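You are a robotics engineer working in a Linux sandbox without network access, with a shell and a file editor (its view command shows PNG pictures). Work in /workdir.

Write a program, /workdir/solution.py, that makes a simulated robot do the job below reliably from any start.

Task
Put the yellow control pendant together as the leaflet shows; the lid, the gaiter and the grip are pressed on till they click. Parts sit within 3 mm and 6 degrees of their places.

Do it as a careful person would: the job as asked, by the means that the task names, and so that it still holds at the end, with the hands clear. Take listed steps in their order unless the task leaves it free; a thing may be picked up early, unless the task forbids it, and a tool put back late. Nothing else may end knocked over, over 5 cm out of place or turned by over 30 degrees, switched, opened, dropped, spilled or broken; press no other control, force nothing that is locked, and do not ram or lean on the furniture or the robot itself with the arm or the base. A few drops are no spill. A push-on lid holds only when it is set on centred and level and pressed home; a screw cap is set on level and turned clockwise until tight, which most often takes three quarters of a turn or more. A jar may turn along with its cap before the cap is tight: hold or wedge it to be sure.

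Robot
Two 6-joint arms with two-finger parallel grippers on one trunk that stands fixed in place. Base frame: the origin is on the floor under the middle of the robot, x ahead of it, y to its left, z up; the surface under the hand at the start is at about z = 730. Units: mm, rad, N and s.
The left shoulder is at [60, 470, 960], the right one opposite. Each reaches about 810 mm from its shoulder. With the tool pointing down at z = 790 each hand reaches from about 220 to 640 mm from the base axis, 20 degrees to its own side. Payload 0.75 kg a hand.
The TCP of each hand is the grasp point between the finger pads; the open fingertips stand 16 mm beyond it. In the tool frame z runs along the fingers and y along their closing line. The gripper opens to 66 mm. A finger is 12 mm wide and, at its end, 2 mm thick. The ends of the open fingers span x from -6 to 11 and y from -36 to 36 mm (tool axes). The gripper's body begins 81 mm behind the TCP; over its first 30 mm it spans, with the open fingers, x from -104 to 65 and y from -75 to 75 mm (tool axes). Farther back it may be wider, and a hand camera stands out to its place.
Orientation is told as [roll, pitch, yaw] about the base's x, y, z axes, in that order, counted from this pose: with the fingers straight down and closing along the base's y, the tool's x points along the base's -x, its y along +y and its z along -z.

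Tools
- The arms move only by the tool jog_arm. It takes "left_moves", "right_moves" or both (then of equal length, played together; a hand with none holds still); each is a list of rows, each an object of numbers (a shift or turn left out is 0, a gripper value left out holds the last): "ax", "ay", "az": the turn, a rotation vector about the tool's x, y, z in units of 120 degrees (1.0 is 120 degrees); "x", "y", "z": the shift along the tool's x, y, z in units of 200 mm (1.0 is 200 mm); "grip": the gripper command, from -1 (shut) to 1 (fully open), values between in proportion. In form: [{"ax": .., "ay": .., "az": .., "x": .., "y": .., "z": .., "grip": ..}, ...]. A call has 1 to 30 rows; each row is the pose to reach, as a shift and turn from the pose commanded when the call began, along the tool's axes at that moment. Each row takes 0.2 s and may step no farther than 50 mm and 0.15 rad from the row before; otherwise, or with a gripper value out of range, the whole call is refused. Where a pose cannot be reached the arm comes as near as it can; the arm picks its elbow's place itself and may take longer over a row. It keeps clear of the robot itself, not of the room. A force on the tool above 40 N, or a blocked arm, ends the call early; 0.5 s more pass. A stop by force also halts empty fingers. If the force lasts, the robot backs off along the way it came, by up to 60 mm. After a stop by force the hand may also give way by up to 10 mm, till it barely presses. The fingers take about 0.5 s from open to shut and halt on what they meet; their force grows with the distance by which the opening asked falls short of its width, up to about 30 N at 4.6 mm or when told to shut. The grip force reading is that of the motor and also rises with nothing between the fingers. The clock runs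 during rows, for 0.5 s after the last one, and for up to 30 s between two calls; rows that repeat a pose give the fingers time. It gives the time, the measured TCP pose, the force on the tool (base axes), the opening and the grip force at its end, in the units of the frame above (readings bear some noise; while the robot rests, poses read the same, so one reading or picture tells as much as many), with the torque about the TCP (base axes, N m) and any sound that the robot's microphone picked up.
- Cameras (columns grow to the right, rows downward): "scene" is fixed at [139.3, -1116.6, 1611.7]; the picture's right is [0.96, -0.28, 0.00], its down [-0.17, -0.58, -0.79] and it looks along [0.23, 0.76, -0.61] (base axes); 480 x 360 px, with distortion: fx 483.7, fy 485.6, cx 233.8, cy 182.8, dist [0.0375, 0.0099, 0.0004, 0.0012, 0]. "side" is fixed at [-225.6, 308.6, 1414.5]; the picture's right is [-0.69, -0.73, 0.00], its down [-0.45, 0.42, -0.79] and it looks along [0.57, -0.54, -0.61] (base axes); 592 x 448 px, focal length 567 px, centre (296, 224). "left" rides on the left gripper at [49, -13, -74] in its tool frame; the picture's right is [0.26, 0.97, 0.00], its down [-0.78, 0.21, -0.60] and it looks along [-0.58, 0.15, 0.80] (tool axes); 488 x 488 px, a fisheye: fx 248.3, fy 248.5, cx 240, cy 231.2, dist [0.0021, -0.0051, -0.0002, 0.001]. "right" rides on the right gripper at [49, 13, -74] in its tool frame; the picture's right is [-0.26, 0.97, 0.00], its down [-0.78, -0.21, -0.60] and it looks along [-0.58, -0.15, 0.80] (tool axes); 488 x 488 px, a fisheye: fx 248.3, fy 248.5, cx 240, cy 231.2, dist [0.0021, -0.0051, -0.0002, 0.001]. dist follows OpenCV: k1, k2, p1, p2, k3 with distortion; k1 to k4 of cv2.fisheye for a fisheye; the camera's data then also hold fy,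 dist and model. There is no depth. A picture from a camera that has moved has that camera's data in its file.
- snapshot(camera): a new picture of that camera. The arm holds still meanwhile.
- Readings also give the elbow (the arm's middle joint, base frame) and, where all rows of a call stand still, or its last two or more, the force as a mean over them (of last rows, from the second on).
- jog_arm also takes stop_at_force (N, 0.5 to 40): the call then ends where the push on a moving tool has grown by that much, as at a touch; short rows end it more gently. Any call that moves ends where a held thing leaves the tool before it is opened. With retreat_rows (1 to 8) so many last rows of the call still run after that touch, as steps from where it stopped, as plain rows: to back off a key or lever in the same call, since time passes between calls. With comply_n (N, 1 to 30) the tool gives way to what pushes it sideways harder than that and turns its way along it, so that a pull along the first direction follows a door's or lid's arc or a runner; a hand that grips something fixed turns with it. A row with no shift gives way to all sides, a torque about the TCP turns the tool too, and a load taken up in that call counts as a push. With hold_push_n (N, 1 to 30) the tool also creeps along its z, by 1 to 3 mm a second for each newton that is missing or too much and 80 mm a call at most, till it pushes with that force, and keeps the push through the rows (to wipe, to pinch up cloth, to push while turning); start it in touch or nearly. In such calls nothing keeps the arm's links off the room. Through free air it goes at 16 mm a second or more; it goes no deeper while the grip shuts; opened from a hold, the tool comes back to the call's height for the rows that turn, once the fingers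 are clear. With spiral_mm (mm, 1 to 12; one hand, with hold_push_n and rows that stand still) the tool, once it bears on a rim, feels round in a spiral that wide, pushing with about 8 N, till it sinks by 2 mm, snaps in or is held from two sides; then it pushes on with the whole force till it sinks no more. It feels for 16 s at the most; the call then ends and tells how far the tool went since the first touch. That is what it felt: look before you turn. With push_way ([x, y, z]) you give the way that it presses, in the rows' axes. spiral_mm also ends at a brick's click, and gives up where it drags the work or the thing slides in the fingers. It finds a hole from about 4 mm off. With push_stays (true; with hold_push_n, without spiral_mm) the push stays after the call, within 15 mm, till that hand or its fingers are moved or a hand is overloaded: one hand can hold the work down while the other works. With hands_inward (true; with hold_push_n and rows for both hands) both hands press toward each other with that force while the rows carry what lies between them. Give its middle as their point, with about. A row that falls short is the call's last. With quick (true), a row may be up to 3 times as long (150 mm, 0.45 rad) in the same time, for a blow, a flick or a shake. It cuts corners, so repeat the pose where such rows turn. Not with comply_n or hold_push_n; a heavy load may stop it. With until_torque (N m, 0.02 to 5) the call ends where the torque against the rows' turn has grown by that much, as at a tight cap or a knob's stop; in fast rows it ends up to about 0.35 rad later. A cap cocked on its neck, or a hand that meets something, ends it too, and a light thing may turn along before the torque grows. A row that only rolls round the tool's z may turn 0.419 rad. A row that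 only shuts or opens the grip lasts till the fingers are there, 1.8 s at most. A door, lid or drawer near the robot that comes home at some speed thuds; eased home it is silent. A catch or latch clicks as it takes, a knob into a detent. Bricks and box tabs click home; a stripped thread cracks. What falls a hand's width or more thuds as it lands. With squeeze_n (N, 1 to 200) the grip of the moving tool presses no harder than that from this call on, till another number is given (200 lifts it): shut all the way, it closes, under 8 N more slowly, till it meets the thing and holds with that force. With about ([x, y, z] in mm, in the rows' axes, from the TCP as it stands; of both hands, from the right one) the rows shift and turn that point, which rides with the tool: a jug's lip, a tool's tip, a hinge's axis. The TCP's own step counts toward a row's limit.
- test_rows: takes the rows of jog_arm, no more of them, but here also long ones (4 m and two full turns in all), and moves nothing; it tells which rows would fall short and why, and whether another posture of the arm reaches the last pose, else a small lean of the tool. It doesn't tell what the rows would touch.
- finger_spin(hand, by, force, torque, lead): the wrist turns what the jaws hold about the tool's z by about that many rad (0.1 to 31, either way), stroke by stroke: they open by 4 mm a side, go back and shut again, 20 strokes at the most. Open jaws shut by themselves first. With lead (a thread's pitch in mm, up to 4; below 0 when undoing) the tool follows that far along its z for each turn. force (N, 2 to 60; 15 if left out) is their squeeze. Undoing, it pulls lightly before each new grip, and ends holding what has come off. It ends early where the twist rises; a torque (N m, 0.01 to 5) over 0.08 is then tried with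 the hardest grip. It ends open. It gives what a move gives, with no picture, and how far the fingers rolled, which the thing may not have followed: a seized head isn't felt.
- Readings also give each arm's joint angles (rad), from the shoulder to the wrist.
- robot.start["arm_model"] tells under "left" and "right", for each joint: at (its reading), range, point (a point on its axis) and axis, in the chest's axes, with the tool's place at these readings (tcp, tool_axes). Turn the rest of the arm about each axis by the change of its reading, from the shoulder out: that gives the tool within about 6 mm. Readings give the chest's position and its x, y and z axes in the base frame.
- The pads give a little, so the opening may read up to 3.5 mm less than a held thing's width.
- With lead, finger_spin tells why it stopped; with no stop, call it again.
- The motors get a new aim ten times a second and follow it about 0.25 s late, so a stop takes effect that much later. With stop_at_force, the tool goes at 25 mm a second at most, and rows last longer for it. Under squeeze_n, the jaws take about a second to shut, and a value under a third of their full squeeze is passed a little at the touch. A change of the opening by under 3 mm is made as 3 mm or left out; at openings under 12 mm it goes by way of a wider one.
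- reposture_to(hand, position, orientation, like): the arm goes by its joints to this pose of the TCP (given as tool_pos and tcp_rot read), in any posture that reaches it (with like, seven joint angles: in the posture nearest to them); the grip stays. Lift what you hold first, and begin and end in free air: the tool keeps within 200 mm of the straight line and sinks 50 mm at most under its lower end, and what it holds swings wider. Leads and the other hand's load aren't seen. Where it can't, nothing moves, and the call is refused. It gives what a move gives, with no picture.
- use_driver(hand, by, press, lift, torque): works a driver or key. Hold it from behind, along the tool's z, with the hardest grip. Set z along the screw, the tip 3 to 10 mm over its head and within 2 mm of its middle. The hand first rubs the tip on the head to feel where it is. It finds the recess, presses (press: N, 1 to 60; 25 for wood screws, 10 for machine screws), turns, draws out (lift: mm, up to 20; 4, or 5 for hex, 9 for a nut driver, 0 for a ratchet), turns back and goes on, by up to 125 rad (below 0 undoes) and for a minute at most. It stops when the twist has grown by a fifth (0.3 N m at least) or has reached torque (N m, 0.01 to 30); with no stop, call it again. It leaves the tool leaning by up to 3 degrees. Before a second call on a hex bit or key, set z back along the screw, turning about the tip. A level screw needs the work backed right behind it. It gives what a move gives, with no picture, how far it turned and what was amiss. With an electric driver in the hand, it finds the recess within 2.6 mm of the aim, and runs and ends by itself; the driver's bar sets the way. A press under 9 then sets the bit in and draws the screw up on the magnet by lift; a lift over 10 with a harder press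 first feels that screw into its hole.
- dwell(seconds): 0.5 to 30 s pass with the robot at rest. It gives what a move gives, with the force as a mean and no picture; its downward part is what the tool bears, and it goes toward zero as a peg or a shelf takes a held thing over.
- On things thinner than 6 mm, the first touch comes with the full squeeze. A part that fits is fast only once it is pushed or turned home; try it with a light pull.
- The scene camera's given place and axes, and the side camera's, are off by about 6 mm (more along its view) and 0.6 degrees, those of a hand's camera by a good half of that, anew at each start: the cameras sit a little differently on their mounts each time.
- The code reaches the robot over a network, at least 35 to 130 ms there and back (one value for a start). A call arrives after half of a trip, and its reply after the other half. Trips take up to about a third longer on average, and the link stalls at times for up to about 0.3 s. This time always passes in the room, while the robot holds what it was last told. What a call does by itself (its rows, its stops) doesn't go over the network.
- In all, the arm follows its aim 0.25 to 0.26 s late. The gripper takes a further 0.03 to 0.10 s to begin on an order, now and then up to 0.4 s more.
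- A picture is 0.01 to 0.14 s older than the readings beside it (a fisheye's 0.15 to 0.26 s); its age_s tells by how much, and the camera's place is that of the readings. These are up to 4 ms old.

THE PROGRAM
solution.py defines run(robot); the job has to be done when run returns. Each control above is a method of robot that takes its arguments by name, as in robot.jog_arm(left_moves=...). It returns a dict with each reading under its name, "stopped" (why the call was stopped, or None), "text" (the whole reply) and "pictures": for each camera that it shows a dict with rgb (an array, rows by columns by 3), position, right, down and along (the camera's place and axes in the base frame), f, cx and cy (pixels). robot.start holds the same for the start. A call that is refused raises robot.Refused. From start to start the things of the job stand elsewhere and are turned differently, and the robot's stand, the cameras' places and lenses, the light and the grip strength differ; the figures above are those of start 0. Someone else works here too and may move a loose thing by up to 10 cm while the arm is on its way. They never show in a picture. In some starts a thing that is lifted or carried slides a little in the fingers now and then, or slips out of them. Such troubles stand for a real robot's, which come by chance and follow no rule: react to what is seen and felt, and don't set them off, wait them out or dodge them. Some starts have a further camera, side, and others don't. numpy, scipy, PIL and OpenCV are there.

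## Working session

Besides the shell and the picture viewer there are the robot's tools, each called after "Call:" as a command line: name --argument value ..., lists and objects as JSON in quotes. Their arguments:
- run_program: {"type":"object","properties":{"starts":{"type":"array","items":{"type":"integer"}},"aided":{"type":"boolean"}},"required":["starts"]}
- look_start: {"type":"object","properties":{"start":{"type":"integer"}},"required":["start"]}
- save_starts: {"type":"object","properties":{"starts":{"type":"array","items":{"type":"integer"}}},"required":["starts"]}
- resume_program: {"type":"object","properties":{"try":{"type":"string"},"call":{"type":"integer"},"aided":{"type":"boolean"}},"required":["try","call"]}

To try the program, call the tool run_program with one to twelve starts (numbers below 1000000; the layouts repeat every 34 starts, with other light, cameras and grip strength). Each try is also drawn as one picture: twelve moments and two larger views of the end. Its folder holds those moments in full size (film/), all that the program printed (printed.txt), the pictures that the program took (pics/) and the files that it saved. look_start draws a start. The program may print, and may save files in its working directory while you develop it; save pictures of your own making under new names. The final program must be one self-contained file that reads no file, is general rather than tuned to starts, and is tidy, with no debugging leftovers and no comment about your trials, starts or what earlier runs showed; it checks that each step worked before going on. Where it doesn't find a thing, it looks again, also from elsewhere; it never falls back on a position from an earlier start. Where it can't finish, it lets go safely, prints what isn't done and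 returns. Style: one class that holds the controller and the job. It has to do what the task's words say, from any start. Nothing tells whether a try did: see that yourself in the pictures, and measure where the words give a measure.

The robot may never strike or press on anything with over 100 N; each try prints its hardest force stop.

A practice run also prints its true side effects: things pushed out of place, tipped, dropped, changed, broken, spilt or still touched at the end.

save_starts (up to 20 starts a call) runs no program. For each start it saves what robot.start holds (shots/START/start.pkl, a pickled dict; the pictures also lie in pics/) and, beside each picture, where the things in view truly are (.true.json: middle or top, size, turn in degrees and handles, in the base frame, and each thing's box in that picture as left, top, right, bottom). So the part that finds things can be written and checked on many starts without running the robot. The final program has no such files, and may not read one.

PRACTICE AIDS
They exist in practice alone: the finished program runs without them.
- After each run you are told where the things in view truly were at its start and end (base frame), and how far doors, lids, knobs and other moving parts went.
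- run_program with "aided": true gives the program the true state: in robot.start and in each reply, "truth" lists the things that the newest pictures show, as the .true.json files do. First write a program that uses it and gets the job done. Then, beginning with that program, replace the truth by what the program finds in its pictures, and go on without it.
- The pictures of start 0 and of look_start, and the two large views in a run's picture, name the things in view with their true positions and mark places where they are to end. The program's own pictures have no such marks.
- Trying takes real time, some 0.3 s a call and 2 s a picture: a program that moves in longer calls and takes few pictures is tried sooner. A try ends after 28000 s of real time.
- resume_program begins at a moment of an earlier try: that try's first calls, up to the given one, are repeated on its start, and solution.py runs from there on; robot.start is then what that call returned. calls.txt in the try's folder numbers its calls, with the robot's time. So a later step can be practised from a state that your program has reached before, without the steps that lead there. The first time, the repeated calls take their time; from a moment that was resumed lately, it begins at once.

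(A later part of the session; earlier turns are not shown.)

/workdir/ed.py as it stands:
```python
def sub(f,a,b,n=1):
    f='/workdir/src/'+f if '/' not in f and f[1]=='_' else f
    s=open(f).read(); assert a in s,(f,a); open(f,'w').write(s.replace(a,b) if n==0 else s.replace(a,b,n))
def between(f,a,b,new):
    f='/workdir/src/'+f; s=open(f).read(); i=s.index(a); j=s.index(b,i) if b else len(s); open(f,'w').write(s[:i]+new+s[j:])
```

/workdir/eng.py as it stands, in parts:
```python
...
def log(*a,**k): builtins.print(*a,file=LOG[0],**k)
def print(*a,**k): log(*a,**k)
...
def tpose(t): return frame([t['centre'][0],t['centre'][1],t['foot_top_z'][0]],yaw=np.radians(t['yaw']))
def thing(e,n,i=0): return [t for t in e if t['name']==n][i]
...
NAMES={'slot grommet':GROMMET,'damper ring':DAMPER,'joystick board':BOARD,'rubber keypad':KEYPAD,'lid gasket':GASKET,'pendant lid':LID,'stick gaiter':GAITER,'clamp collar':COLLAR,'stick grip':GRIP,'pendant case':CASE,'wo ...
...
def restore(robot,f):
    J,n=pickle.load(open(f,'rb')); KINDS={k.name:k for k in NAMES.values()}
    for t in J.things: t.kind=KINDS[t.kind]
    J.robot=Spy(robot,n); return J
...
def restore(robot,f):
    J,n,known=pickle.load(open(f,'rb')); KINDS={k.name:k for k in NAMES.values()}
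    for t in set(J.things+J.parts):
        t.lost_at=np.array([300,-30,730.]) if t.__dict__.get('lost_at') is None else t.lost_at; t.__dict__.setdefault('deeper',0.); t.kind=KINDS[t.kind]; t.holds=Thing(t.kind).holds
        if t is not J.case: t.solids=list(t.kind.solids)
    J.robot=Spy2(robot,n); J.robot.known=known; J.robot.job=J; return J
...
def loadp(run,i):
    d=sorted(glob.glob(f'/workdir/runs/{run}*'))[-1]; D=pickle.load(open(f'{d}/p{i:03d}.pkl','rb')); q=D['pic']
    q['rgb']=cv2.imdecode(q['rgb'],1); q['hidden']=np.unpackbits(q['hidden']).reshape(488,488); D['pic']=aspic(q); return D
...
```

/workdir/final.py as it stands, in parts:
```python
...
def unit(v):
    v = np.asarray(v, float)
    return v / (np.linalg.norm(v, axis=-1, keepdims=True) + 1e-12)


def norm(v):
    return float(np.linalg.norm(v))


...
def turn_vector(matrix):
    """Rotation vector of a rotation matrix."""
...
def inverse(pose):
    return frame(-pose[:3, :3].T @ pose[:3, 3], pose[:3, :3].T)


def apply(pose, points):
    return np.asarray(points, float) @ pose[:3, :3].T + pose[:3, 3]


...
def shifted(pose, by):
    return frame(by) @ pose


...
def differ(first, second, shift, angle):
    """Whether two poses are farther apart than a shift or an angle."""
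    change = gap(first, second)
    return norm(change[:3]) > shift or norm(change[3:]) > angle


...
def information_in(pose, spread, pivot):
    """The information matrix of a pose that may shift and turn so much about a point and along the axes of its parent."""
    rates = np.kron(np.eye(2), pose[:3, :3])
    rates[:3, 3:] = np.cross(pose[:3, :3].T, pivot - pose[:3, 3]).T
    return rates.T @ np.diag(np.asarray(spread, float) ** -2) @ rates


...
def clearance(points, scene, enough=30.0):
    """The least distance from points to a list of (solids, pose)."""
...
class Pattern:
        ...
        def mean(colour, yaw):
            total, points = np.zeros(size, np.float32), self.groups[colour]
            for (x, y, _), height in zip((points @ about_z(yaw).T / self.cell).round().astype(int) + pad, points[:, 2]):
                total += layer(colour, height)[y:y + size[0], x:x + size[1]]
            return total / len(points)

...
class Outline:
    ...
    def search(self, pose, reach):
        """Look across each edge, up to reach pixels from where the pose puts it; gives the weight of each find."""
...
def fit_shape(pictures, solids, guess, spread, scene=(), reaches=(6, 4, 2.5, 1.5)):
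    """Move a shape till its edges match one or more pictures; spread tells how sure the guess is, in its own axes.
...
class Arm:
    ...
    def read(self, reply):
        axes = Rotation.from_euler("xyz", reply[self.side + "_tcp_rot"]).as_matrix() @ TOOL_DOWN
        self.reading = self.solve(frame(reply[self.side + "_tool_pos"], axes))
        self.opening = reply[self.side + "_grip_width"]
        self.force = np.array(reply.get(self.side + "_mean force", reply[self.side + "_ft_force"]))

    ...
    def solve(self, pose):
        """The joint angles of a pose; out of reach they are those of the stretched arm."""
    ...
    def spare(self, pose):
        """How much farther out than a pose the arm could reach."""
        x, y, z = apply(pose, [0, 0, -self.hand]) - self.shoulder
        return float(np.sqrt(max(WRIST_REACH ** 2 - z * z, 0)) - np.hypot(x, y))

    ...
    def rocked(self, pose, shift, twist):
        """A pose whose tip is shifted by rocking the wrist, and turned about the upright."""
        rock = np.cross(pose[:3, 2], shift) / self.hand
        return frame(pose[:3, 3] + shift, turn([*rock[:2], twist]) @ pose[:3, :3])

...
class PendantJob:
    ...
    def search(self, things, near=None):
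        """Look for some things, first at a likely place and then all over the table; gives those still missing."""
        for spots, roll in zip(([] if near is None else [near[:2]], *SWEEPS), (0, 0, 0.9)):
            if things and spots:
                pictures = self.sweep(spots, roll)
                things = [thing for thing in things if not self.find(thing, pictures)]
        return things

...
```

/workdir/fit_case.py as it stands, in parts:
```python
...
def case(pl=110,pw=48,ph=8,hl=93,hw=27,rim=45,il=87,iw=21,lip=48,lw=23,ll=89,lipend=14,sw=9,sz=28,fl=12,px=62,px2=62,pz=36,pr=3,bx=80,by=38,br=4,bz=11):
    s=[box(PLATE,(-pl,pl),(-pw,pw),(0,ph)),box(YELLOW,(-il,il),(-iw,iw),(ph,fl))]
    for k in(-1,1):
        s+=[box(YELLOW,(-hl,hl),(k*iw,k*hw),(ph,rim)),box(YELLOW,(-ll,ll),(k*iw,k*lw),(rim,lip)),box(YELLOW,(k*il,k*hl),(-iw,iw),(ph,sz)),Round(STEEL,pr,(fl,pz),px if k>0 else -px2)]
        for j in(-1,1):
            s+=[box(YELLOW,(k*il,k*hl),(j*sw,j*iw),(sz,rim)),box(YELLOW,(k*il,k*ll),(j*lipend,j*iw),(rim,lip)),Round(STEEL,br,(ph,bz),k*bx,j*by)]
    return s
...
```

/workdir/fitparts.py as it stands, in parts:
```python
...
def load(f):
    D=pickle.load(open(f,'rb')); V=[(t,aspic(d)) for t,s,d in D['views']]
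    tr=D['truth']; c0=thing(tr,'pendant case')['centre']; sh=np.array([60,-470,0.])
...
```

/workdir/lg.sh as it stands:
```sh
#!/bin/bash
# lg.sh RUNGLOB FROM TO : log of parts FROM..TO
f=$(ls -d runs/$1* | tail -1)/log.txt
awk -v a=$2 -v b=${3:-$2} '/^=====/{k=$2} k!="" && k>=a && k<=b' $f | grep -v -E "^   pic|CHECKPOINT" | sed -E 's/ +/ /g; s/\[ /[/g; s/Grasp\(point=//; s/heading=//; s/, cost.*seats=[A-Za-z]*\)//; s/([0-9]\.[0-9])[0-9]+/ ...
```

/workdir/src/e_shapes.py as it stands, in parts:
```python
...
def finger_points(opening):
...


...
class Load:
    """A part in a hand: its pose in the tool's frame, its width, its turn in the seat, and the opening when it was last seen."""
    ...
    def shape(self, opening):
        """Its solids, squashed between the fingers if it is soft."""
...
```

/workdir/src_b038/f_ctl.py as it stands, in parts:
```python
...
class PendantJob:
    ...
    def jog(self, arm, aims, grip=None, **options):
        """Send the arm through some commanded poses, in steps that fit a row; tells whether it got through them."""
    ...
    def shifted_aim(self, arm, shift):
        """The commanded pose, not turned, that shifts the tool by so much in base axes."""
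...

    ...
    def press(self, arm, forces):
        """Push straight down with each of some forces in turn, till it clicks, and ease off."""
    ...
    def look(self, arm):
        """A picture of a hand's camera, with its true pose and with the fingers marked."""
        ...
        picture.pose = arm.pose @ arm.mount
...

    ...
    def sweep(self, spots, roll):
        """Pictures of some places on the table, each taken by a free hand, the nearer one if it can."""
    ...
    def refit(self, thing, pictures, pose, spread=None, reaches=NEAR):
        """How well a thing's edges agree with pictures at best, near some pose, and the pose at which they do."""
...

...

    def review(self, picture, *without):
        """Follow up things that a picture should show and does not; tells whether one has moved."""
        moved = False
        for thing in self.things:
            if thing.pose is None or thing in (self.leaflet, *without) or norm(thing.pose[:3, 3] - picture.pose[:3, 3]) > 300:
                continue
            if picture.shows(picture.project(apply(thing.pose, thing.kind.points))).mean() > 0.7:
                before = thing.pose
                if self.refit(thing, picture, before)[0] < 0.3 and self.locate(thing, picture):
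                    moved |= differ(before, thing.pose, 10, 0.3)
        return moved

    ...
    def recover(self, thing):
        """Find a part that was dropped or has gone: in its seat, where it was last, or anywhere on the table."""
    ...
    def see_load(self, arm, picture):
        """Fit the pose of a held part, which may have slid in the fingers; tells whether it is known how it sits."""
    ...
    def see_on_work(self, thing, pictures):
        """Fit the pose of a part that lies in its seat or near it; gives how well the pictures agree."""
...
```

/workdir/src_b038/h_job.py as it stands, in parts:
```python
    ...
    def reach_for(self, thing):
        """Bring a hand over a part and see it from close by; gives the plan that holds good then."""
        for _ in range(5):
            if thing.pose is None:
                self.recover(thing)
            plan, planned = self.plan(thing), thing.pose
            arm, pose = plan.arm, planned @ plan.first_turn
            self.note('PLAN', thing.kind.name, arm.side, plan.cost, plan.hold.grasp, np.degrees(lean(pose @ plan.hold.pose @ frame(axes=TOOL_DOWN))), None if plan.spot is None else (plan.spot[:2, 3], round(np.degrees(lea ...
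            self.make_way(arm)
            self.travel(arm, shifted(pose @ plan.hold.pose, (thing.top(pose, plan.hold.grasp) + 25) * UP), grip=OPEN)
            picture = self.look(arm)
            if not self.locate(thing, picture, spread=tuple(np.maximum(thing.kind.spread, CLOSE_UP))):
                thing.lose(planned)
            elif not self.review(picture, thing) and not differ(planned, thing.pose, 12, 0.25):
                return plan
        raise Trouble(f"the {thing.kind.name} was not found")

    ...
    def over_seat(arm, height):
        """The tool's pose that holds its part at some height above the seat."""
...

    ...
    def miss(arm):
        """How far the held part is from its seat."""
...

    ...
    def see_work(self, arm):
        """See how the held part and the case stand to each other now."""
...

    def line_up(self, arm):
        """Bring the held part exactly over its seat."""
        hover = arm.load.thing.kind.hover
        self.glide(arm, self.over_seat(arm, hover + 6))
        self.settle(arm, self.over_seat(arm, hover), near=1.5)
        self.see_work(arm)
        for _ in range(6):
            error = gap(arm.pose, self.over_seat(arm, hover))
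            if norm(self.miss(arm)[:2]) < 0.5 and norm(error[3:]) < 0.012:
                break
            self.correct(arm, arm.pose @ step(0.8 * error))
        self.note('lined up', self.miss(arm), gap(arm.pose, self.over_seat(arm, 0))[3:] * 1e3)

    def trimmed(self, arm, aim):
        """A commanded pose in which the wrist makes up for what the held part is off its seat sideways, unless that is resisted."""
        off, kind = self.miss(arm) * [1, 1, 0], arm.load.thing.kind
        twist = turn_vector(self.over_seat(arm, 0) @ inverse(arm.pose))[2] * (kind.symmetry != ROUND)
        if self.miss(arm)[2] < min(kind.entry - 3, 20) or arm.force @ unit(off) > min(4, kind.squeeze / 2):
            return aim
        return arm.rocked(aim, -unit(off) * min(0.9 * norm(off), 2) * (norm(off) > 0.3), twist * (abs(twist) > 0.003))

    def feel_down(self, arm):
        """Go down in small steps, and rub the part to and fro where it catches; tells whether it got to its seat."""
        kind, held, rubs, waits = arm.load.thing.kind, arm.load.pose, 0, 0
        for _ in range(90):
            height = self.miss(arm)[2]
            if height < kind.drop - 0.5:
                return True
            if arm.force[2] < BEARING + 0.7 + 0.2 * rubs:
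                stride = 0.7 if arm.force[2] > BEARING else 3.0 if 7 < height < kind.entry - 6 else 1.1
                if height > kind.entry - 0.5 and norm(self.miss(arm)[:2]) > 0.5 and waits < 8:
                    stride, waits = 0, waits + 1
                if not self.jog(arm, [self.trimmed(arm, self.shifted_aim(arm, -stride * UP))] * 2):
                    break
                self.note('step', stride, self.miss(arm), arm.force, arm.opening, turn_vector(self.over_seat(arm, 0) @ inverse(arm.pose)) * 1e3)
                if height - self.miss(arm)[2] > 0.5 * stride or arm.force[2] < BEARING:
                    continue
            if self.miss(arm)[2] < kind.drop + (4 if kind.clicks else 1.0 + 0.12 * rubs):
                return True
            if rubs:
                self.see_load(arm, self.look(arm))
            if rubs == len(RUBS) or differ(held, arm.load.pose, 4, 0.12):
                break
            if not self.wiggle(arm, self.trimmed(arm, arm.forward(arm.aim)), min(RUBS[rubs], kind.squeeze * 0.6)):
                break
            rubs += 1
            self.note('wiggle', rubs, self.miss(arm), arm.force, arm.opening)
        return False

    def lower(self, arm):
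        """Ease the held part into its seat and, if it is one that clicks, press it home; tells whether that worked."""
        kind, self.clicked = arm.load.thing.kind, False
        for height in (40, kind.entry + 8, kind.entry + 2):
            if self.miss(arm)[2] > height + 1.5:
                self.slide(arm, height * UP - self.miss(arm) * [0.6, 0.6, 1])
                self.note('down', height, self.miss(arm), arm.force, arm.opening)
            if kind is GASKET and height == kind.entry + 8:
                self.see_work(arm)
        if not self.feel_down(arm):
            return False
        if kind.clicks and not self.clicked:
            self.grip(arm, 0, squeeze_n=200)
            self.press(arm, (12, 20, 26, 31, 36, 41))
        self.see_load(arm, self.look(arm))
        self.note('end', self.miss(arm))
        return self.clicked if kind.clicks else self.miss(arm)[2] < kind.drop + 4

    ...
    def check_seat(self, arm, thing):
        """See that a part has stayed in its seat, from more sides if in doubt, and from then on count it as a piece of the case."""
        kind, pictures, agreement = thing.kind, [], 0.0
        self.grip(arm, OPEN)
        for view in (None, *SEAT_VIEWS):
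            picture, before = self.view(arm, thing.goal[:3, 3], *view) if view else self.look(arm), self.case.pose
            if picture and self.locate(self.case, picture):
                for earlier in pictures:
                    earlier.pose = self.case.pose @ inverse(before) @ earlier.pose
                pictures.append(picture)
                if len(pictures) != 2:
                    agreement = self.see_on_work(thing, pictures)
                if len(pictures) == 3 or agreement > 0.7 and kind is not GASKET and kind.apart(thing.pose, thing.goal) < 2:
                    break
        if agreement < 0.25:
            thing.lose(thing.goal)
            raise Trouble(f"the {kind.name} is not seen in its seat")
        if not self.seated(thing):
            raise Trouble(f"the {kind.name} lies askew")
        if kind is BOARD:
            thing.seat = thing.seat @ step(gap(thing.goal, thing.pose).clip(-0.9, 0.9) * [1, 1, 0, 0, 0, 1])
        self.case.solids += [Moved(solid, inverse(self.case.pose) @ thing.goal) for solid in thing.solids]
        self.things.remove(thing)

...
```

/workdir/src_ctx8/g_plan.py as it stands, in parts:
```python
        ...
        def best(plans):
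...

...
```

```bash
cd /workdir && cat > t31.py <<'E'
# visual miss (case refit) vs believed miss vs truth, for pictures taken with a load near its seat
from eng import *
import sys
class R:
    start={}; Refused=Exception
res={}
for d in sorted(glob.glob(sys.argv[1])):
    L=open(d+'/log.txt').read().splitlines(); part=None; J=None; prev=''
    for n,l in enumerate(L):
        if l.startswith('====='): part=int(l.split()[1]); J=None
        if l.startswith('   pic') and part is not None and re.search('wiggle|step',L[n-1]+L[n-2]) and ' load' in ''.join(L[n+1:n+3]) and ' end ' not in ''.join(L[n+1:n+4]):
            i=int(l.split()[1]); D=loadp(d[5:],i)
            if not D['load']: continue
            J=J or restore(R(),d+f'/ck_{part}.pkl'); th=J.parts[part]; p=D['pic']
            C=[T for k,T in D['things'] if k=='case'][0]; J.case.pose=C; J.right.load=Load(th,D['load'][1],th.kind.grasps[0].width,np.eye(4))
            prior=information_in(D['load'][1],HELD,FINGERTIP); T=fit_shape(p,J.right.load.shape(D['opening']),D['tool']@D['load'][1],prior,[(J.case.solids,C)],NEAR)[0]
            C2,ag,_=fit_shape(p,J.case.solids,C,information_in(C,CASE.spread,C[:3,3]),[(th.solids,T)],NEAR)
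            seat=(inverse(C)@th.goal)[:3,3]+[0,0,th.kind.height/2]; mid=apply(T,[0,0,th.kind.height/2])
            J.robot.known=dict(enumerate(D['truth'])); Ct=tpose(thing(D['truth'],'pendant case'))
            t=min([apply(inverse(Ct),t['centre'])-seat for t in D['truth'] if NAMES.get(t['name']) is th.kind],key=norm)
            b,v=apply(inverse(C),mid)-seat,apply(inverse(C2),mid)-seat
            res.setdefault(th.kind.name,[]).append(np.r_[b-t,v-t])
            if len(sys.argv)>2: print(d[-3:],i,th.kind.name,'believed',b,'visual',v,'%.2f'%ag,'true',t)
for k,v in res.items():
    v=np.array(v); print(k,len(v),'rms believed',np.sqrt((v[:,:3]**2).mean(0)),'visual',np.sqrt((v[:,3:]**2).mean(0)))
E
python t31.py 'runs/038_start131' v | grep gaiter; python t31.py 'runs/03[358]_*'
```

```text
131 97 gaiter believed [-4.29 -1.17  5.78] visual [-2.02 -1.57  5.46] 0.76 true [-0.92 -1.78  7.1 ]
131 100 gaiter believed [-0.68 -0.86 22.69] visual [ 1.54 -1.12 22.69] 0.77 true [ 2.08 -1.67 23.1 ]
131 101 gaiter believed [-1.84 -2.03  4.87] visual [ 0.78 -2.47  4.31] 0.74 true [ 1.12 -2.71  5.1 ]
131 102 gaiter believed [-1.61 -1.68  4.87] visual [ 1.41 -1.86  4.02] 0.76 true [ 2.08 -1.67  5.1 ]
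131 103 gaiter believed [-1.14 -2.22  4.98] visual [ 1.06 -2.59  4.41] 0.78 true [ 2.12 -2.67  5.1 ]
131 104 gaiter believed [-1.19 -1.97  4.97] visual [ 0.94 -2.41  4.53] 0.79 true [ 2.12 -2.67  5.1 ]
131 105 gaiter believed [-1.02 -1.93  5.03] visual [ 1.2  -2.29  4.49] 0.77 true [ 2.12 -2.67  5.1 ]
131 106 gaiter believed [-1.72 -1.7   4.7 ] visual [ 0.63 -2.    4.32] 0.78 true [ 1.08 -1.71  5.1 ]
gaiter 8 rms believed [3.17 0.58 0.53] visual [0.84 0.3  0.9 ]
slot grommet 26 rms believed [0.62 1.17 1.46] visual [0.55 1.02 1.46]
damper ring 12 rms believed [0.51 1.46 2.13] visual [0.65 1.36 1.73]
keypad 18 rms believed [3.24 0.77 2.39] visual [3.03 0.75 2.5 ]
gasket 49 rms believed [1.03 0.44 0.49] visual [0.97 0.45 0.47]
gaiter 86 rms believed [1.54 1.85 4.18] visual [1.16 1.53 3.87]
joystick board 1 rms believed [0.44 0.54 0.37] visual [0.13 0.62 0.49]
collar 2 rms believed [1.71 0.81 0.39] visual [1.84 0.77 0.73]
grip 3 rms believed [2.65 0.59 2.28] visual [2.66 0.91 2.39]
```

```bash
cd /workdir && ./lg.sh 038_start131 8 | sed -n '/1030.4/,/1061.4/p' | cut -c1-80; python - <<'E'
import glob,re,numpy as np
A=[]
for f in sorted(glob.glob('/workdir/runs/03[58]_*/log.txt')):
    last=None
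    for l in open(f):
        m=re.search(r'\] step (\S+) \[(.*?)\] \[(.*?)\]',l)
        if m:
            v=np.array(m.group(2).split(),float); F=np.array(m.group(3).split(),float)
            if last is not None and m.group(1)=='0' and np.hypot(*last[:2])>.3:
                o=last[:2]; n=np.linalg.norm(o); A.append((n,-(v[:2]-o)@o/n/min(.9*n,2),np.linalg.norm(v[:2])))
            last=v
        elif 'WIDTH' not in l: last=None
A=np.array(A)
for lo,hi in((.3,.7),(.7,1),(1,1.5),(1.5,5)):
    m=(A[:,0]>=lo)&(A[:,0]<hi); print(lo,m.sum(),'gain',np.percentile(A[m,1],(10,25,50,75,90)).round(2),'after',A[m,2].mean().round(2))
E
```

```text
[1030.4] lined up [-0.2 -0.1 55.8] [0.0 0.0 -5.1]
[1031.7] down 40 [0.1 0.3 40.7] [0.3 -0.2 0.6] 13.0
[1032.9] down 32 [0.7 1.0 30.9] [0.9 0.7 0.4] 13.0
[1034.0] down 26 [-0.4 0.8 25.8] [0.3 1.6 1.9] 13.0
[1035.0] step 0 [-0.5 0.8 25.6] [0.5 0.4 1.7] 13.0 [-2.6 0.7 2.1]
[1036.0] step 0 [-0.7 0.9 25.4] [0.4 0.4 2. ] 13.0 [-3.6 0.3 2.0]
[1037.1] step 0 [-0.1 0.7 25.3] [0.7 2.8 2.1] 13.0 [3.2 6.7 -0.9]
[1038.1] step 0 [-0.3 0.8 25.3] [2.1 1.9 2.4] 13.0 [3.1 6.7 -0.9]
[1039.2] step 0 [-0.3 0.9 25.1] [1.1 2.9 2.6] 13.0 [2.3 8.5 -2.0]
[1040.2] step 0 [-1.6 0.3 25.1] [-0.5 1.6 2.6] 13.0 [10.7 9.1 -4.9]
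[1041.3] step 0 [-0.9 0.0 25.1] [0. 3.1 2.9] 13.0 [13.0 13.5 -7. ]
[1042.5] step 0 [1.4 -0.0 25.3] [-0.3 1.7 2.3] 13.0 [11.1 20.2 -9.2]
[1043.5] step 1.1 [1.3 -0.1 25.1] [1.3 3.6 3.2] 13.0 [11.1 20.2 -7.2]
[1049.7] wiggle 1 [-1.4 -0.1 24.2] [-1.4 1.6 2. ] 13.0
[1050.8] step 1.1 [-1.5 -0.1 24.1] [-1.4 0.7 2.7] 13.0 [13.8 11.7 -4.0]
[1051.8] step 1.1 [2.1 0.1 23.7] [0. 2.2 2.2] 13.0 [10.5 23.3 -3.4]
[1052.8] step 1.1 [1.5 0.3 23.4] [-1.1 1.7 2.8] 13.0 [9.1 21.6 -2.4]
[1053.9] step 1.1 [-0.0 0.4 22.6] [-0.7 2.2 3.6] 13.0 [10.7 18. -3.4]
[1054.9] step 0.7 [-0.1 0.4 22.5] [-0.6 2.2 4.1] 13.0 [10.8 17.9 -5.4]
[1054.9] load 0.9 True [-0.0 0.1 0.1 3.0 -0.5 -0.2] 13.0
[1061.4] wiggle 2 [-4.1 0.3 19.2] [-1.4 2.2 2. ] 13.0
0.3 61 gain [-0.52 -0.08  0.29  1.77  2.74] after 0.82
0.7 96 gain [-0.46 -0.11  0.34  1.59  2.29] after 0.95
1 73 gain [-0.3   0.19  0.8   1.38  1.7 ] after 1.02
1.5 38 gain [0.   0.41 0.77 1.23 1.62] after 1.1
```

```bash
cd /workdir && python - <<'E'
from ed import *
between('h_job.py',"    def trimmed(self","    def feel_down",'''    def trimmed(self, arm, aim, slack=0.9):
        """A commanded pose in which the wrist makes up for what the held part is off its seat sideways, unless that is resisted."""
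        off, kind = self.miss(arm) * [1, 1, 0], arm.load.thing.kind
        twist = turn_vector(self.over_seat(arm, 0) @ inverse(arm.pose))[2] * (kind.symmetry != ROUND)
        guided = self.miss(arm)[2] < (3 if kind is GAITER else min(kind.entry - 3, 20))
        if guided or arm.force @ unit(off) > min(4, kind.squeeze / 2):
            return aim
        return arm.rocked(aim, -unit(off) * min(0.7 * norm(off), 2) * (norm(off) > slack), twist * (abs(twist) > 0.004))

''')
sub('h_job.py','''                if height > kind.entry - 0.5 and norm(self.miss(arm)[:2]) > 0.5 and waits < 8:
                    stride, waits = 0, waits + 1
                if not self.jog(arm, [self.trimmed(arm, self.shifted_aim(arm, -stride * UP))] * 2):
''','''                if height > kind.entry - 0.5 and norm(self.miss(arm)[:2]) > 0.6 and waits < 8:
                    stride, waits = 0, waits + 1
                if not self.jog(arm, [self.trimmed(arm, self.shifted_aim(arm, -stride * UP), 0.9 if stride else 0)] * 2):
''')
sub('h_job.py','''            if self.miss(arm)[2] < kind.drop + (4 if kind.clicks else 1.0 + 0.12 * rubs):
                return True
            if rubs:
                self.see_load(arm, self.look(arm))
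''','''            if self.miss(arm)[2] < kind.drop + ((3.2 if kind is GAITER else 4) if kind.clicks else 1.0) + 0.12 * rubs:
                return True
            self.glance(arm)
''')
sub('h_job.py','''            if kind is GASKET and height == kind.entry + 8:
                self.see_work(arm)
''','''            if kind in (GASKET, GAITER) and height == kind.entry + 8:
                self.see_work(arm)
''')
sub('h_job.py',"self.press(arm, (12, 20, 26, 31, 36, 41))","self.press(arm, (12, 20, 26, 31, 36, 50))")
sub('h_job.py','''    def line_up(self, arm):''','''    def glance(self, arm):
        """Update the held part and the case from a picture, where it shows them well."""
        picture = self.look(arm)
        self.see_load(arm, picture)
        agreement, pose = self.refit(self.case, picture, self.case.pose)
        self.note('glance', agreement, gap(self.case.pose, pose) * [1, 1, 1, 1e3, 1e3, 1e3])
        if agreement > 0.45 and not differ(pose, self.case.pose, 4, 0.03):
            self.case.pose = pose

    def line_up(self, arm):''')
sub('h_job.py','''                if len(pictures) != 2:
                    agreement = self.see_on_work(thing, pictures)
''','''                agreement = self.see_on_work(thing, pictures)
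''')
sub('h_job.py','''        for _ in range(5):
            if thing.pose is None:
                self.recover(thing)
            plan, planned = self.plan(thing), thing.pose
''','''        surveyed = False
        for _ in range(6):
            if thing.pose is None:
                self.recover(thing)
            plan, planned = self.plan(thing), thing.pose
            if plan.spot is not None and not surveyed:
                surveyed = True
                if any(self.review(picture, thing, within=420) for picture in self.sweep([plan.spot[:2, 3]], 0)):
                    continue
''')
sub('f_ctl.py',"    def review(self, picture, *without):","    def review(self, picture, *without, within=300):")
sub('f_ctl.py',"norm(thing.pose[:3, 3] - picture.pose[:3, 3]) > 300:","norm(thing.pose[:3, 3] - picture.pose[:3, 3]) > within:")
E
python -c "import eng" && cp dev_solution.py solution.py
```

```text
(no output)
```

Call:
run_program --starts '[134,135,136,138,149,153]' --aided true

```text
start 134: the program ran to its end; ended at 1299 s after 735 calls; force stops 0; side effects: none; picture: runs/039_start134/film.png
truly, at the start (base frame, mm): pendant case middle [528.0, -186.0, 754.0], turned -93.0 degrees; slot grommet middle [401.0, -420.0, 739.0], turned 180.0 degrees; damper ring middle [359.0, -244.0, 736.0], turned -149.0 degrees; slot grommet middle [323.0, -343.0, 739.0], turned 144.0 degrees; damper ring middle [332.0, -404.0, 736.0], turned 13.0 degrees; joystick board middle [422.0, -81.0, 767.0], turned 77.0 degrees; rubber keypad middle [482.0, -396.0, 744.0], turned 102.0 degrees; lid gasket middle [534.0, 93.0, 744.0], turned -84.0 degrees; clamp collar middle [339.0, -129.0, 734.0], turned -119.0 degrees; pendant lid middle [288.0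, 28.0, 738.0], turned 84.0 degrees; stick gaiter middle [410.0, -336.0, 747.0], turned 21.0 degrees; stick grip middle [364.0, 73.0, 743.0], turned -25.0 degrees; wooden board rest middle [496.0, 89.0, 736.0], turned -84.0 degrees
truly, at the end (base frame, mm): pendant case middle [528.0, -186.0, 754.0], turned -93.0 degrees; slot grommet middle [524.0, -276.0, 765.0], turned -93.0 degrees; damper ring middle [525.0, -248.0, 752.0], turned -84.0 degrees; slot grommet middle [532.0, -96.0, 765.0], turned -93.0 degrees; damper ring middle [531.0, -124.0, 752.0], turned -100.0 degrees; joystick board middle [528.0, -185.0, 795.0], turned -93.0 degrees; rubber keypad middle [529.0, -161.0, 774.0], turned -93.0 degrees; lid gasket middle [528.0, -185.0, 776.0], turned -93.0 degrees; clamp collar middle [527.0, -221.0, 791.0], turned -61.0 degrees; pendant lid middle [528.0, -186.0, 779.0], turned -93.0 degrees; stick gaiter middle [527.0, -221.0, 800.0], turned 123.0 degrees; stick grip middle [526.0, -220.0, 832.0], turned -166.0 degrees; wooden board rest middle [496.0, 90.0, 736.0], turned -84.0 degrees
[509.7] the keypad lies askew
[544.8] the fingers got no good hold of the keypad
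[571.6] the fingers got no good hold of the keypad
[592.8] the fingers got no good hold of the keypad
[811.9] the keypad does not sit well in the fingers
The pendant is put together. cpu 131

start 135: the program ran to its end; ended at 1063 s after 639 calls; force stops 0; side effects: none; picture: runs/039_start135/film.png
truly, at the start (base frame, mm): pendant case middle [408.0, -111.0, 754.0], turned -93.0 degrees; slot grommet middle [239.0, -114.0, 739.0], turned 133.0 degrees; damper ring middle [537.0, -177.0, 736.0], turned 165.0 degrees; slot grommet middle [306.0, -428.0, 739.0], turned 41.0 degrees; damper ring middle [224.0, -303.0, 736.0], turned -118.0 degrees; joystick board middle [371.0, 144.0, 779.0], turned -73.0 degrees; rubber keypad middle [510.0, -252.0, 744.0], turned 9.0 degrees; lid gasket middle [453.0, 117.0, 744.0], turned -90.0 degrees; clamp collar middle [512.0, -76.0, 734.0], turned 71.0 degrees; pendant lid middle [256.0, 42.0, 738.0], turned -109.0 degrees; stick gaiter middle [424.0, -340.0, 747.0], turned 49.0 degrees; stick grip middle [379.0, -268.0, 743.0], turned -154.0 degrees; wooden board rest middle [415.0, 117.0, 736.0], turned -90.0 degrees; pendant leaflet middle [686.0, -70.0, 863.0], turned -83.0 degrees
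truly, at the end (base frame, mm): pendant case middle [408.0, -111.0, 754.0], turned -93.0 degrees; slot grommet middle [404.0, -201.0, 765.0], turned -93.0 degrees; damper ring middle [412.0, -49.0, 752.0], turned 167.0 degrees; slot grommet middle [413.0, -21.0, 765.0], turned -93.0 degrees; damper ring middle [405.0, -173.0, 752.0], turned 49.0 degrees; joystick board middle [408.0, -111.0, 795.0], turned -93.0 degrees; rubber keypad middle [410.0, -86.0, 774.0], turned -93.0 degrees; lid gasket middle [408.0, -111.0, 776.0], turned 87.0 degrees; clamp collar middle [406.0, -146.0, 791.0], turned -54.0 degrees; pendant lid middle [408.0, -111.0, 779.0], turned -93.0 degrees; stick gaiter middle [406.0, -146.0, 800.0], turned 51.0 degrees; stick grip middle [407.0, -146.0, 832.0], turned 106.0 degrees; wooden board rest middle [415.0, 118.0, 736.0], turned -90.0 degrees
The pendant is put together. cpu 83

start 136: the program ran to its end; ended at 1107 s after 624 calls; force stops 0; side effects: none; picture: runs/039_start136/film.png
truly, at the start (base frame, mm): pendant case middle [457.0, -210.0, 754.0], turned -91.0 degrees; slot grommet middle [482.0, -45.0, 739.0], turned 117.0 degrees; damper ring middle [422.0, -397.0, 736.0], turned 44.0 degrees; slot grommet middle [323.0, -331.0, 739.0], turned -62.0 degrees; damper ring middle [335.0, -393.0, 736.0], turned 25.0 degrees; joystick board middle [613.0, 96.0, 771.0], turned -99.0 degrees; rubber keypad middle [557.0, -278.0, 744.0], turned 163.0 degrees; lid gasket middle [545.0, 58.0, 744.0], turned -93.0 degrees; clamp collar middle [305.0, -183.0, 734.0], turned -87.0 degrees; pendant lid middle [341.0, 84.0, 738.0], turned -71.0 degrees; stick gaiter middle [503.0, -376.0, 747.0], turned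 86.0 degrees; stick grip middle [372.0, -192.0, 743.0], turned 31.0 degrees; wooden board rest middle [507.0, 60.0, 736.0], turned -93.0 degrees
truly, at the end (base frame, mm): pendant case middle [457.0, -210.0, 754.0], turned -91.0 degrees; slot grommet middle [459.0, -119.0, 765.0], turned 89.0 degrees; damper ring middle [458.0, -148.0, 752.0], turned 147.0 degrees; slot grommet middle [454.0, -299.0, 765.0], turned -91.0 degrees; damper ring middle [455.0, -272.0, 752.0], turned 98.0 degrees; joystick board middle [457.0, -209.0, 795.0], turned -91.0 degrees; rubber keypad middle [458.0, -185.0, 774.0], turned -91.0 degrees; lid gasket middle [456.0, -210.0, 776.0], turned -91.0 degrees; clamp collar middle [455.0, -245.0, 791.0], turned 18.0 degrees; pendant lid middle [457.0, -210.0, 779.0], turned -91.0 degrees; stick gaiter middle [456.0, -245.0, 800.0], turned 69.0 degrees; stick grip middle [456.0, -244.0, 832.0], turned -72.0 degrees; wooden board rest middle [505.0, 60.0, 736.0], turned -93.0 degrees; pendant leaflet middle [746.0, -259.0, 863.0], turned -82.0 degrees
truly, parts that move: stapler arm turns from 0 (shut) to 9 (open) degrees: -0 at the start, -0 to -0 on the way, -0 at the end
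[881.8] the collar slipped out of the fingers
[926.7] the collar slipped out of the fingers
The pendant is put together. cpu 111

start 138: the program ran to its end; ended at 1150 s after 654 calls; force stops 0; side effects: none; picture: runs/039_start138/film.png
truly, at the start (base frame, mm): pendant case middle [520.0, -110.0, 754.0], turned -90.0 degrees; slot grommet middle [612.0, -73.0, 739.0], turned -49.0 degrees; damper ring middle [651.0, -321.0, 736.0], turned -82.0 degrees; slot grommet middle [359.0, -303.0, 739.0], turned -10.0 degrees; damper ring middle [670.0, -241.0, 736.0], turned 45.0 degrees; joystick board middle [497.0, 220.0, 778.0], turned 75.0 degrees; rubber keypad middle [540.0, -267.0, 744.0], turned 120.0 degrees; lid gasket middle [570.0, 138.0, 744.0], turned -108.0 degrees; clamp collar middle [361.0, -60.0, 734.0], turned 62.0 degrees; pendant lid middle [330.0, 95.0, 738.0], turned -92.0 degrees; stick gaiter middle [499.0, -431.0, 747.0], turned 147.0 degrees; stick grip middle [569.0, -460.0, 743.0], turned 162.0 degrees; wooden board rest middle [533.0, 149.0, 736.0], turned -108.0 degrees; pendant leaflet middle [747.0, 7.0, 863.0], turned -88.0 degrees
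truly, at the end (base frame, mm): pendant case middle [520.0, -110.0, 754.0], turned -90.0 degrees; slot grommet middle [520.0, -20.0, 765.0], turned -90.0 degrees; damper ring middle [520.0, -172.0, 752.0], turned -81.0 degrees; slot grommet middle [520.0, -200.0, 765.0], turned -91.0 degrees; damper ring middle [520.0, -48.0, 752.0], turned 14.0 degrees; joystick board middle [520.0, -110.0, 795.0], turned -90.0 degrees; rubber keypad middle [520.0, -85.0, 774.0], turned 90.0 degrees; lid gasket middle [520.0, -110.0, 776.0], turned -90.0 degrees; clamp collar middle [520.0, -145.0, 791.0], turned -36.0 degrees; pendant lid middle [520.0, -110.0, 779.0], turned -90.0 degrees; stick gaiter middle [520.0, -145.0, 800.0], turned 148.0 degrees; stick grip middle [520.0, -145.0, 832.0], turned 75.0 degrees; wooden board rest middle [533.0, 149.0, 736.0], turned -107.0 degrees
[822.0] the lid slipped out of the fingers
The pendant is put together. cpu 103

start 149: the program ran to its end; ended at 317 s after 184 calls; force stops 0; side effects: none; picture: runs/039_start149/film.png
truly, at the start (base frame, mm): pendant case middle [520.0, -110.0, 754.0], turned -90.0 degrees; slot grommet middle [578.0, -262.0, 739.0], turned -165.0 degrees; damper ring middle [599.0, -24.0, 736.0], turned 25.0 degrees; slot grommet middle [333.0, -163.0, 739.0], turned -18.0 degrees; damper ring middle [399.0, -289.0, 736.0], turned 44.0 degrees; joystick board middle [452.0, 125.0, 779.0], turned -92.0 degrees; rubber keypad middle [592.0, -310.0, 744.0], turned -4.0 degrees; lid gasket middle [561.0, 142.0, 744.0], turned -90.0 degrees; clamp collar middle [395.0, -203.0, 734.0], turned -10.0 degrees; pendant lid middle [327.0, -9.0, 738.0], turned -92.0 degrees; stick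 gaiter middle [408.0, -423.0, 747.0], turned 1.0 degrees; stick grip middle [397.0, -20.0, 743.0], turned 17.0 degrees; wooden board rest middle [523.0, 142.0, 736.0], turned -90.0 degrees; pendant leaflet middle [735.0, -22.0, 863.0], turned -88.0 degrees
truly, at the end (base frame, mm): pendant case middle [520.0, -110.0, 754.0], turned -90.0 degrees; slot grommet middle [520.0, -200.0, 765.0], turned -90.0 degrees; damper ring middle [599.0, -24.0, 736.0], turned 25.0 degrees; slot grommet middle [520.0, -20.0, 765.0], turned 90.0 degrees; damper ring middle [520.0, -48.0, 752.0], turned -30.0 degrees; joystick board middle [452.0, 125.0, 779.0], turned -92.0 degrees; rubber keypad middle [592.0, -310.0, 744.0], turned -4.0 degrees; lid gasket middle [561.0, 142.0, 744.0], turned -90.0 degrees; clamp collar middle [395.0, -203.0, 734.0], turned -10.0 degrees; pendant lid middle [327.0, -9.0, 738.0], turned -92.0 degrees; stick gaiter middle [408.0, -423.0, 747.0], turned 1.0 degrees; stick grip middle [397.0, -20.0, 743.0], turned 17.0 degrees; wooden board rest middle [523.0, 142.0, 736.0], turned -90.0 degrees
[303.2] the damper ring is out of reach
[303.2] the damper ring is out of reach
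[303.2] the damper ring is out of reach
[303.2] the damper ring is out of reach
Stopped: the damper ring is out of reach. Not fitted: damper ring, joystick board, keypad, gasket, l cpu 38

start 153: the program ran to its end; ended at 1583 s after 862 calls; force stops 0; side effects: none; picture: runs/039_start153/film.png
truly, at the start (base frame, mm): pendant case middle [544.0, -107.0, 754.0], turned -90.0 degrees; slot grommet middle [332.0, -157.0, 739.0], turned -62.0 degrees; damper ring middle [539.0, -257.0, 736.0], turned -129.0 degrees; slot grommet middle [380.0, -354.0, 739.0], turned -17.0 degrees; damper ring middle [503.0, -274.0, 736.0], turned 100.0 degrees; joystick board middle [466.0, 113.0, 779.0], turned 96.0 degrees; rubber keypad middle [441.0, -351.0, 744.0], turned -90.0 degrees; lid gasket middle [558.0, 140.0, 744.0], turned -80.0 degrees; clamp collar middle [417.0, -193.0, 734.0], turned 70.0 degrees; pendant lid middle [328.0, 77.0, 738.0], turned -93.0 degrees; stick gaiter middle [329.0, -212.0, 747.0], turned 98.0 degrees; stick grip middle [405.0, -10.0, 743.0], turned -158.0 degrees; wooden board rest middle [521.0, 134.0, 736.0], turned -80.0 degrees
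truly, at the end (base frame, mm): pendant case middle [544.0, -107.0, 754.0], turned -90.0 degrees; slot grommet middle [544.0, -18.0, 765.0], turned 90.0 degrees; slot grommet middle [543.0, -198.0, 765.0], turned 90.0 degrees; damper ring middle [544.0, -45.0, 752.0], turned 40.0 degrees; joystick board middle [544.0, -107.0, 795.0], turned -90.0 degrees; rubber keypad middle [544.0, -82.0, 774.0], turned -90.0 degrees; lid gasket middle [544.0, -107.0, 776.0], turned -90.0 degrees; clamp collar middle [543.0, -143.0, 791.0], turned 169.0 degrees; pendant lid middle [544.0, -107.0, 779.0], turned -90.0 degrees; stick gaiter middle [544.0, -142.0, 800.0], turned 1.0 degrees; stick grip middle [544.0, -142.0, 832.0], turned 156.0 degrees; wooden board rest middle [520.0, 135.0, 736.0], turned -80.0 degrees
[575.0] the keypad lies askew
[603.4] the fingers got no good hold of the keypad
[636.2] the fingers got no good hold of the keypad
[950.7] the keypad does not go into its seat
[1225.2] the lid slipped out of the fingers
The pendant is put together. cpu 112
```

```bash
cd /workdir; grep -h "SEAT damper" runs/039_start153/log.txt | cut -c1-170; for s in 134 153; do echo "## $s"; ./lg.sh 039_start$s 5 | grep -v -E "travel|locate case|perch" | head -26 | cut -c1-130; done
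```

```text
[324.1] SEAT damper ring 1 0.795 [ 0.09 -0.43  0.19  0.23  3.2  -0.  ] 0.504 TRUE [1.  0.  0.1] yaw 7 tilt 0 at [544.0, -46.0, 752.0]
[376.0] SEAT damper ring 1 0.701 [-0.1  -0.13  0.04  0.86 -1.56 -0.  ] 0.192 TRUE [-0.  -1.   0.1] yaw -7 tilt 0 at [543.0, -169.0, 752.0]
## 134
===== 5 keypad cpu 43
[441.4] PLAN keypad right -0.3 (12, 0, 15.5), 1.5, width=16 0.0 None
[447.4] locate keypad 0.6 0.6 [-0.5 0.0 1.9 -0.6 -0.2 -1.5]
[455.8] at grasp [0.4 0.2 0.1] [0.6 0.5 0.1]
[457.9] closed 14.4 16.0 [-1.1 -0.7 -1.4] [0.0 -0.5 2.2]
[459.3] load 0.7 True [0.9 -0.6 -0.9 -4.5 -25.5 25.4] 14.4
[467.5] load 0.4 False [0.0 0.0 0.2 -0.5 1.6 -1.3] 14.4
[475.9] load 0.3 False [0.1 -0.1 0.3 -2.4 -7.0 -2.4] 14.4
[491.2] lined up [-0.0 0.1 7.9] [-0.7 -2.8 4.1]
[492.1] down 6 [-0.4 0.1 5.8] [0.8 0.4 0.2] 14.4
[493.1] step 1.1 [-0.5 0.0 5.0] [-0.3 0.9 1.9] 14.4 [-2.8 -0.4 -4.0]
[494.0] step 1.1 [-0.4 -0.1 3.3] [1. 0.5 1.1] 14.4 [-1.8 1.3 4.0]
[495.0] step 1.1 [-1.2 -0.2 1.6] [0.5 -0.4 1.5] 14.4 [0.0 -1.7 5.0]
[495.9] step 1.1 [-1.3 -0.5 -0.5 ] [-1.8 -2. 1.9] 14.4 [2.0 -1.8 5.0]
[495.9] load 0.4 False [0.3 0. -0.0 -1.7 -11.0 1.3] 14.4
[495.9] end [-1.3 -0.5 -0.5 ]
[501.1] SEAT keypad 1 0.5 [-0.4 0.6 0.2 1.3 1.8 1.3] 0.8 TRUE [0.9 0.1 0.3] yaw 0 tilt 0 at [529.0, -162.0, 774.0]
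[509.7] SEAT keypad 2 0.2 [-0.5 1.8 0.9 10.3 15.6 -7.1] 2.4 TRUE [0.9 0.1 0.3] yaw 0 tilt 0 at [529.0, -162.0, 774.0]
[509.7] TROUBLE the keypad lies askew TRUE [0.9 0.1 0.3] yaw 0 tilt 0 at [529.0, -162.0, 774.0]
[509.7] PLAN keypad right -0.3 (12, 0, 15.5), 1.5, width=16 2.9 None
[518.6] locate keypad 0.4 0.4 [-0.1 -0.1 -0.7 -0.2 0.1 -5.7]
 WIDTH 311 right 46.1 -> 32.3 0.1 t 521.2
[538.8] at grasp [0.6 1.0 1.7] [0.1 -1.3 0.7]
[539.7] at grasp [1.0 1.2 -0.1] [0.6 0.4 0.3]
[542.1] BAD GRASP 0
[544.8] TROUBLE the fingers got no good hold of the keypad TRUE [0.9 0.1 0.3] yaw 0 tilt 0 at [529.0, -162.0, 774.0]
## 153
===== 5 keypad cpu 35
[487.6] PLAN keypad right 0.1 (12, 0, 15.5), 1.5, width=16 19.0 None
[493.3] locate keypad 0.6 0.6 [-0.4 -0.4 2.3 -0.4 0.3 3.7]
[504.0] at grasp [0.2 -0.2 0.1] [-1.4 -1.4 1.2]
[506.0] closed 14.3 15.4 [1.1 -0.4 -0.0] [-1.7 -1.0 0.7]
[507.3] load 0.6 True [-0.4 0.1 0.0 -4.7 7.1 -13.5] 14.3
[515.9] load 0.5 False [0.0 0.1 -0.1 -2.0 -0.4 -7.7] 14.3
[531.6] load 0.3 False [-0.5 -0.0 0.3 0.2 7.3 0.6 ] 14.3
[546.2] lined up [-1.5 -0.2 6.8 ] [2.5 -4.6 -0.7]
[547.1] step 0 [-1.9 -0.6 4.5] [-1.3 -1.3 0.2] 14.3 [-2.5 -0.7 0.5]
[548.1] step 0 [-1.7 -0.5 4.0] [-4.3 -2.1 0.6] 14.3 [-2.4 0.1 -1.1]
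[549.1] step 0 [-2.0 -0.5 4.0] [-3.8 -2.5 0.8] 14.3 [-2.5 0.1 -1.2 ]
[550.0] step 0 [-1.9 -0.5 3.9] [-4.0 -2.2 1.0] 14.3 [-2.4 0.1 -3.1]
[551.0] step 0 [-1.9 -0.4 3.7] [-4.1 -2.5 0.9] 14.3 [-2.4 0.1 -3.1]
[552.0] step 0 [-1.8 -0.3 3.6] [-4.1 -2.8 0.7] 14.3 [-3.4 2.0 -2.6]
[552.9] step 0 [-1.7 -0.2 3.6] [-4.1 -2.0 0.6] 14.3 [-3.4 2.0 -2.6]
[553.9] step 0 [-1.7 -0.1 3.6] [-4.1 -2.4 0.1] 14.3 [-3.4 2.0 -2.6]
[555.0] step 1.1 [-1.4 -0.0 3. ] [-3.7 -2.9 0.9] 14.3 [-0.4 0.1 -3.9]
[555.9] step 1.1 [1.2 0.5 2.0] [-2. -0.2 1.8] 14.3 [-2.7 12.4 -2.1]
[557.1] step 1.1 [1.6 0.3 0.9] [1.4 0.2 0.7] 14.3 [-2.7 13.3 -0.9]
[558.0] step 1.1 [1.1 0.1 0.5] [-2.1 -3.1 1.1] 14.3 [-2.6 10.5 -0.8]
[559.0] step 1.1 [1.2 0.2 0.4] [-1.1 -1.8 3.1] 14.3 [-2.5 13.2 -5.9]
[560.0] step 1.1 [1.2 0.1 0.5] [0.1 -2. 6.4] 14.3 [-2.5 13.2 -5.9]
[560.0] load 0.5 True [-1. 0.3 0.7 -0.8 19.2 -5.4] 14.3
[560.0] end [1.5 1.1 1.3]
 MOVED rubber keypad [545.0, -82.0, 775.0] 90.0 4 -> [545.0, -82.0, 774.0] 90.0 0
```

```bash
cd /workdir && cat > t32.py <<'E'
from eng import *
class R:
    start={}; Refused=Exception
J=restore(R(),'runs/039_start149/ck_3.pkl'); p=J.parts[3]; print(p.pose[:3,3],J.case.pose[:3,3],np.degrees(J.right.offsets))
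scene=J.scene(p); best=[]
arm=J.right
for h in p.holds:
  if not .4<np.arccos(-h.pose[2,2])<.75: continue
  for tn in p.kind.turns:
    if arm.spare(p.pose@tn@h.pose)<-25: continue
    for sk in SKEWS:
        tool=p.pose@tn@h.pose@sk; top=shifted(tool,15*UP); sp=min(arm.spare(tool),arm.spare(top))
        if sp<=0: continue
        room=min(arm.room(arm.solve(tool)),arm.room(arm.solve(top)))
        if room<-.03: continue
        tips,hand=apply(tool,finger_points(22)),apply(tool,HAND_POINTS); t,hh=clearance(tips,scene,6),min(clearance(hand,scene,25),hand[:,2].min()-730)
        best.append((min(room*150,t,hh-6),sp,room,np.degrees(np.arccos(-tool[2,2])),t,hh,h.grasp.point[2]))
for b in sorted(best)[::-1][:5]: print(np.round(b,2))
E
python t32.py
```

```text
[613.17 -13.64 729.96] [ 527.81 -105.4   729.32] [ 1.14  0.01 -0.02 -1.23 -3.56  2.12]
[-1.12 12.34 -0.01 38.62  3.21  6.57  7.  ]
[-1.51 14.74 -0.01 41.89 -1.28  4.49  7.  ]
[-1.77 14.26 -0.01 41.61  0.24  4.23  7.  ]
[-2.04 11.08 -0.01 38.09  4.68  5.46  7.  ]
[-2.34 12.02 -0.02 38.62  3.2   3.92  3.5 ]
```

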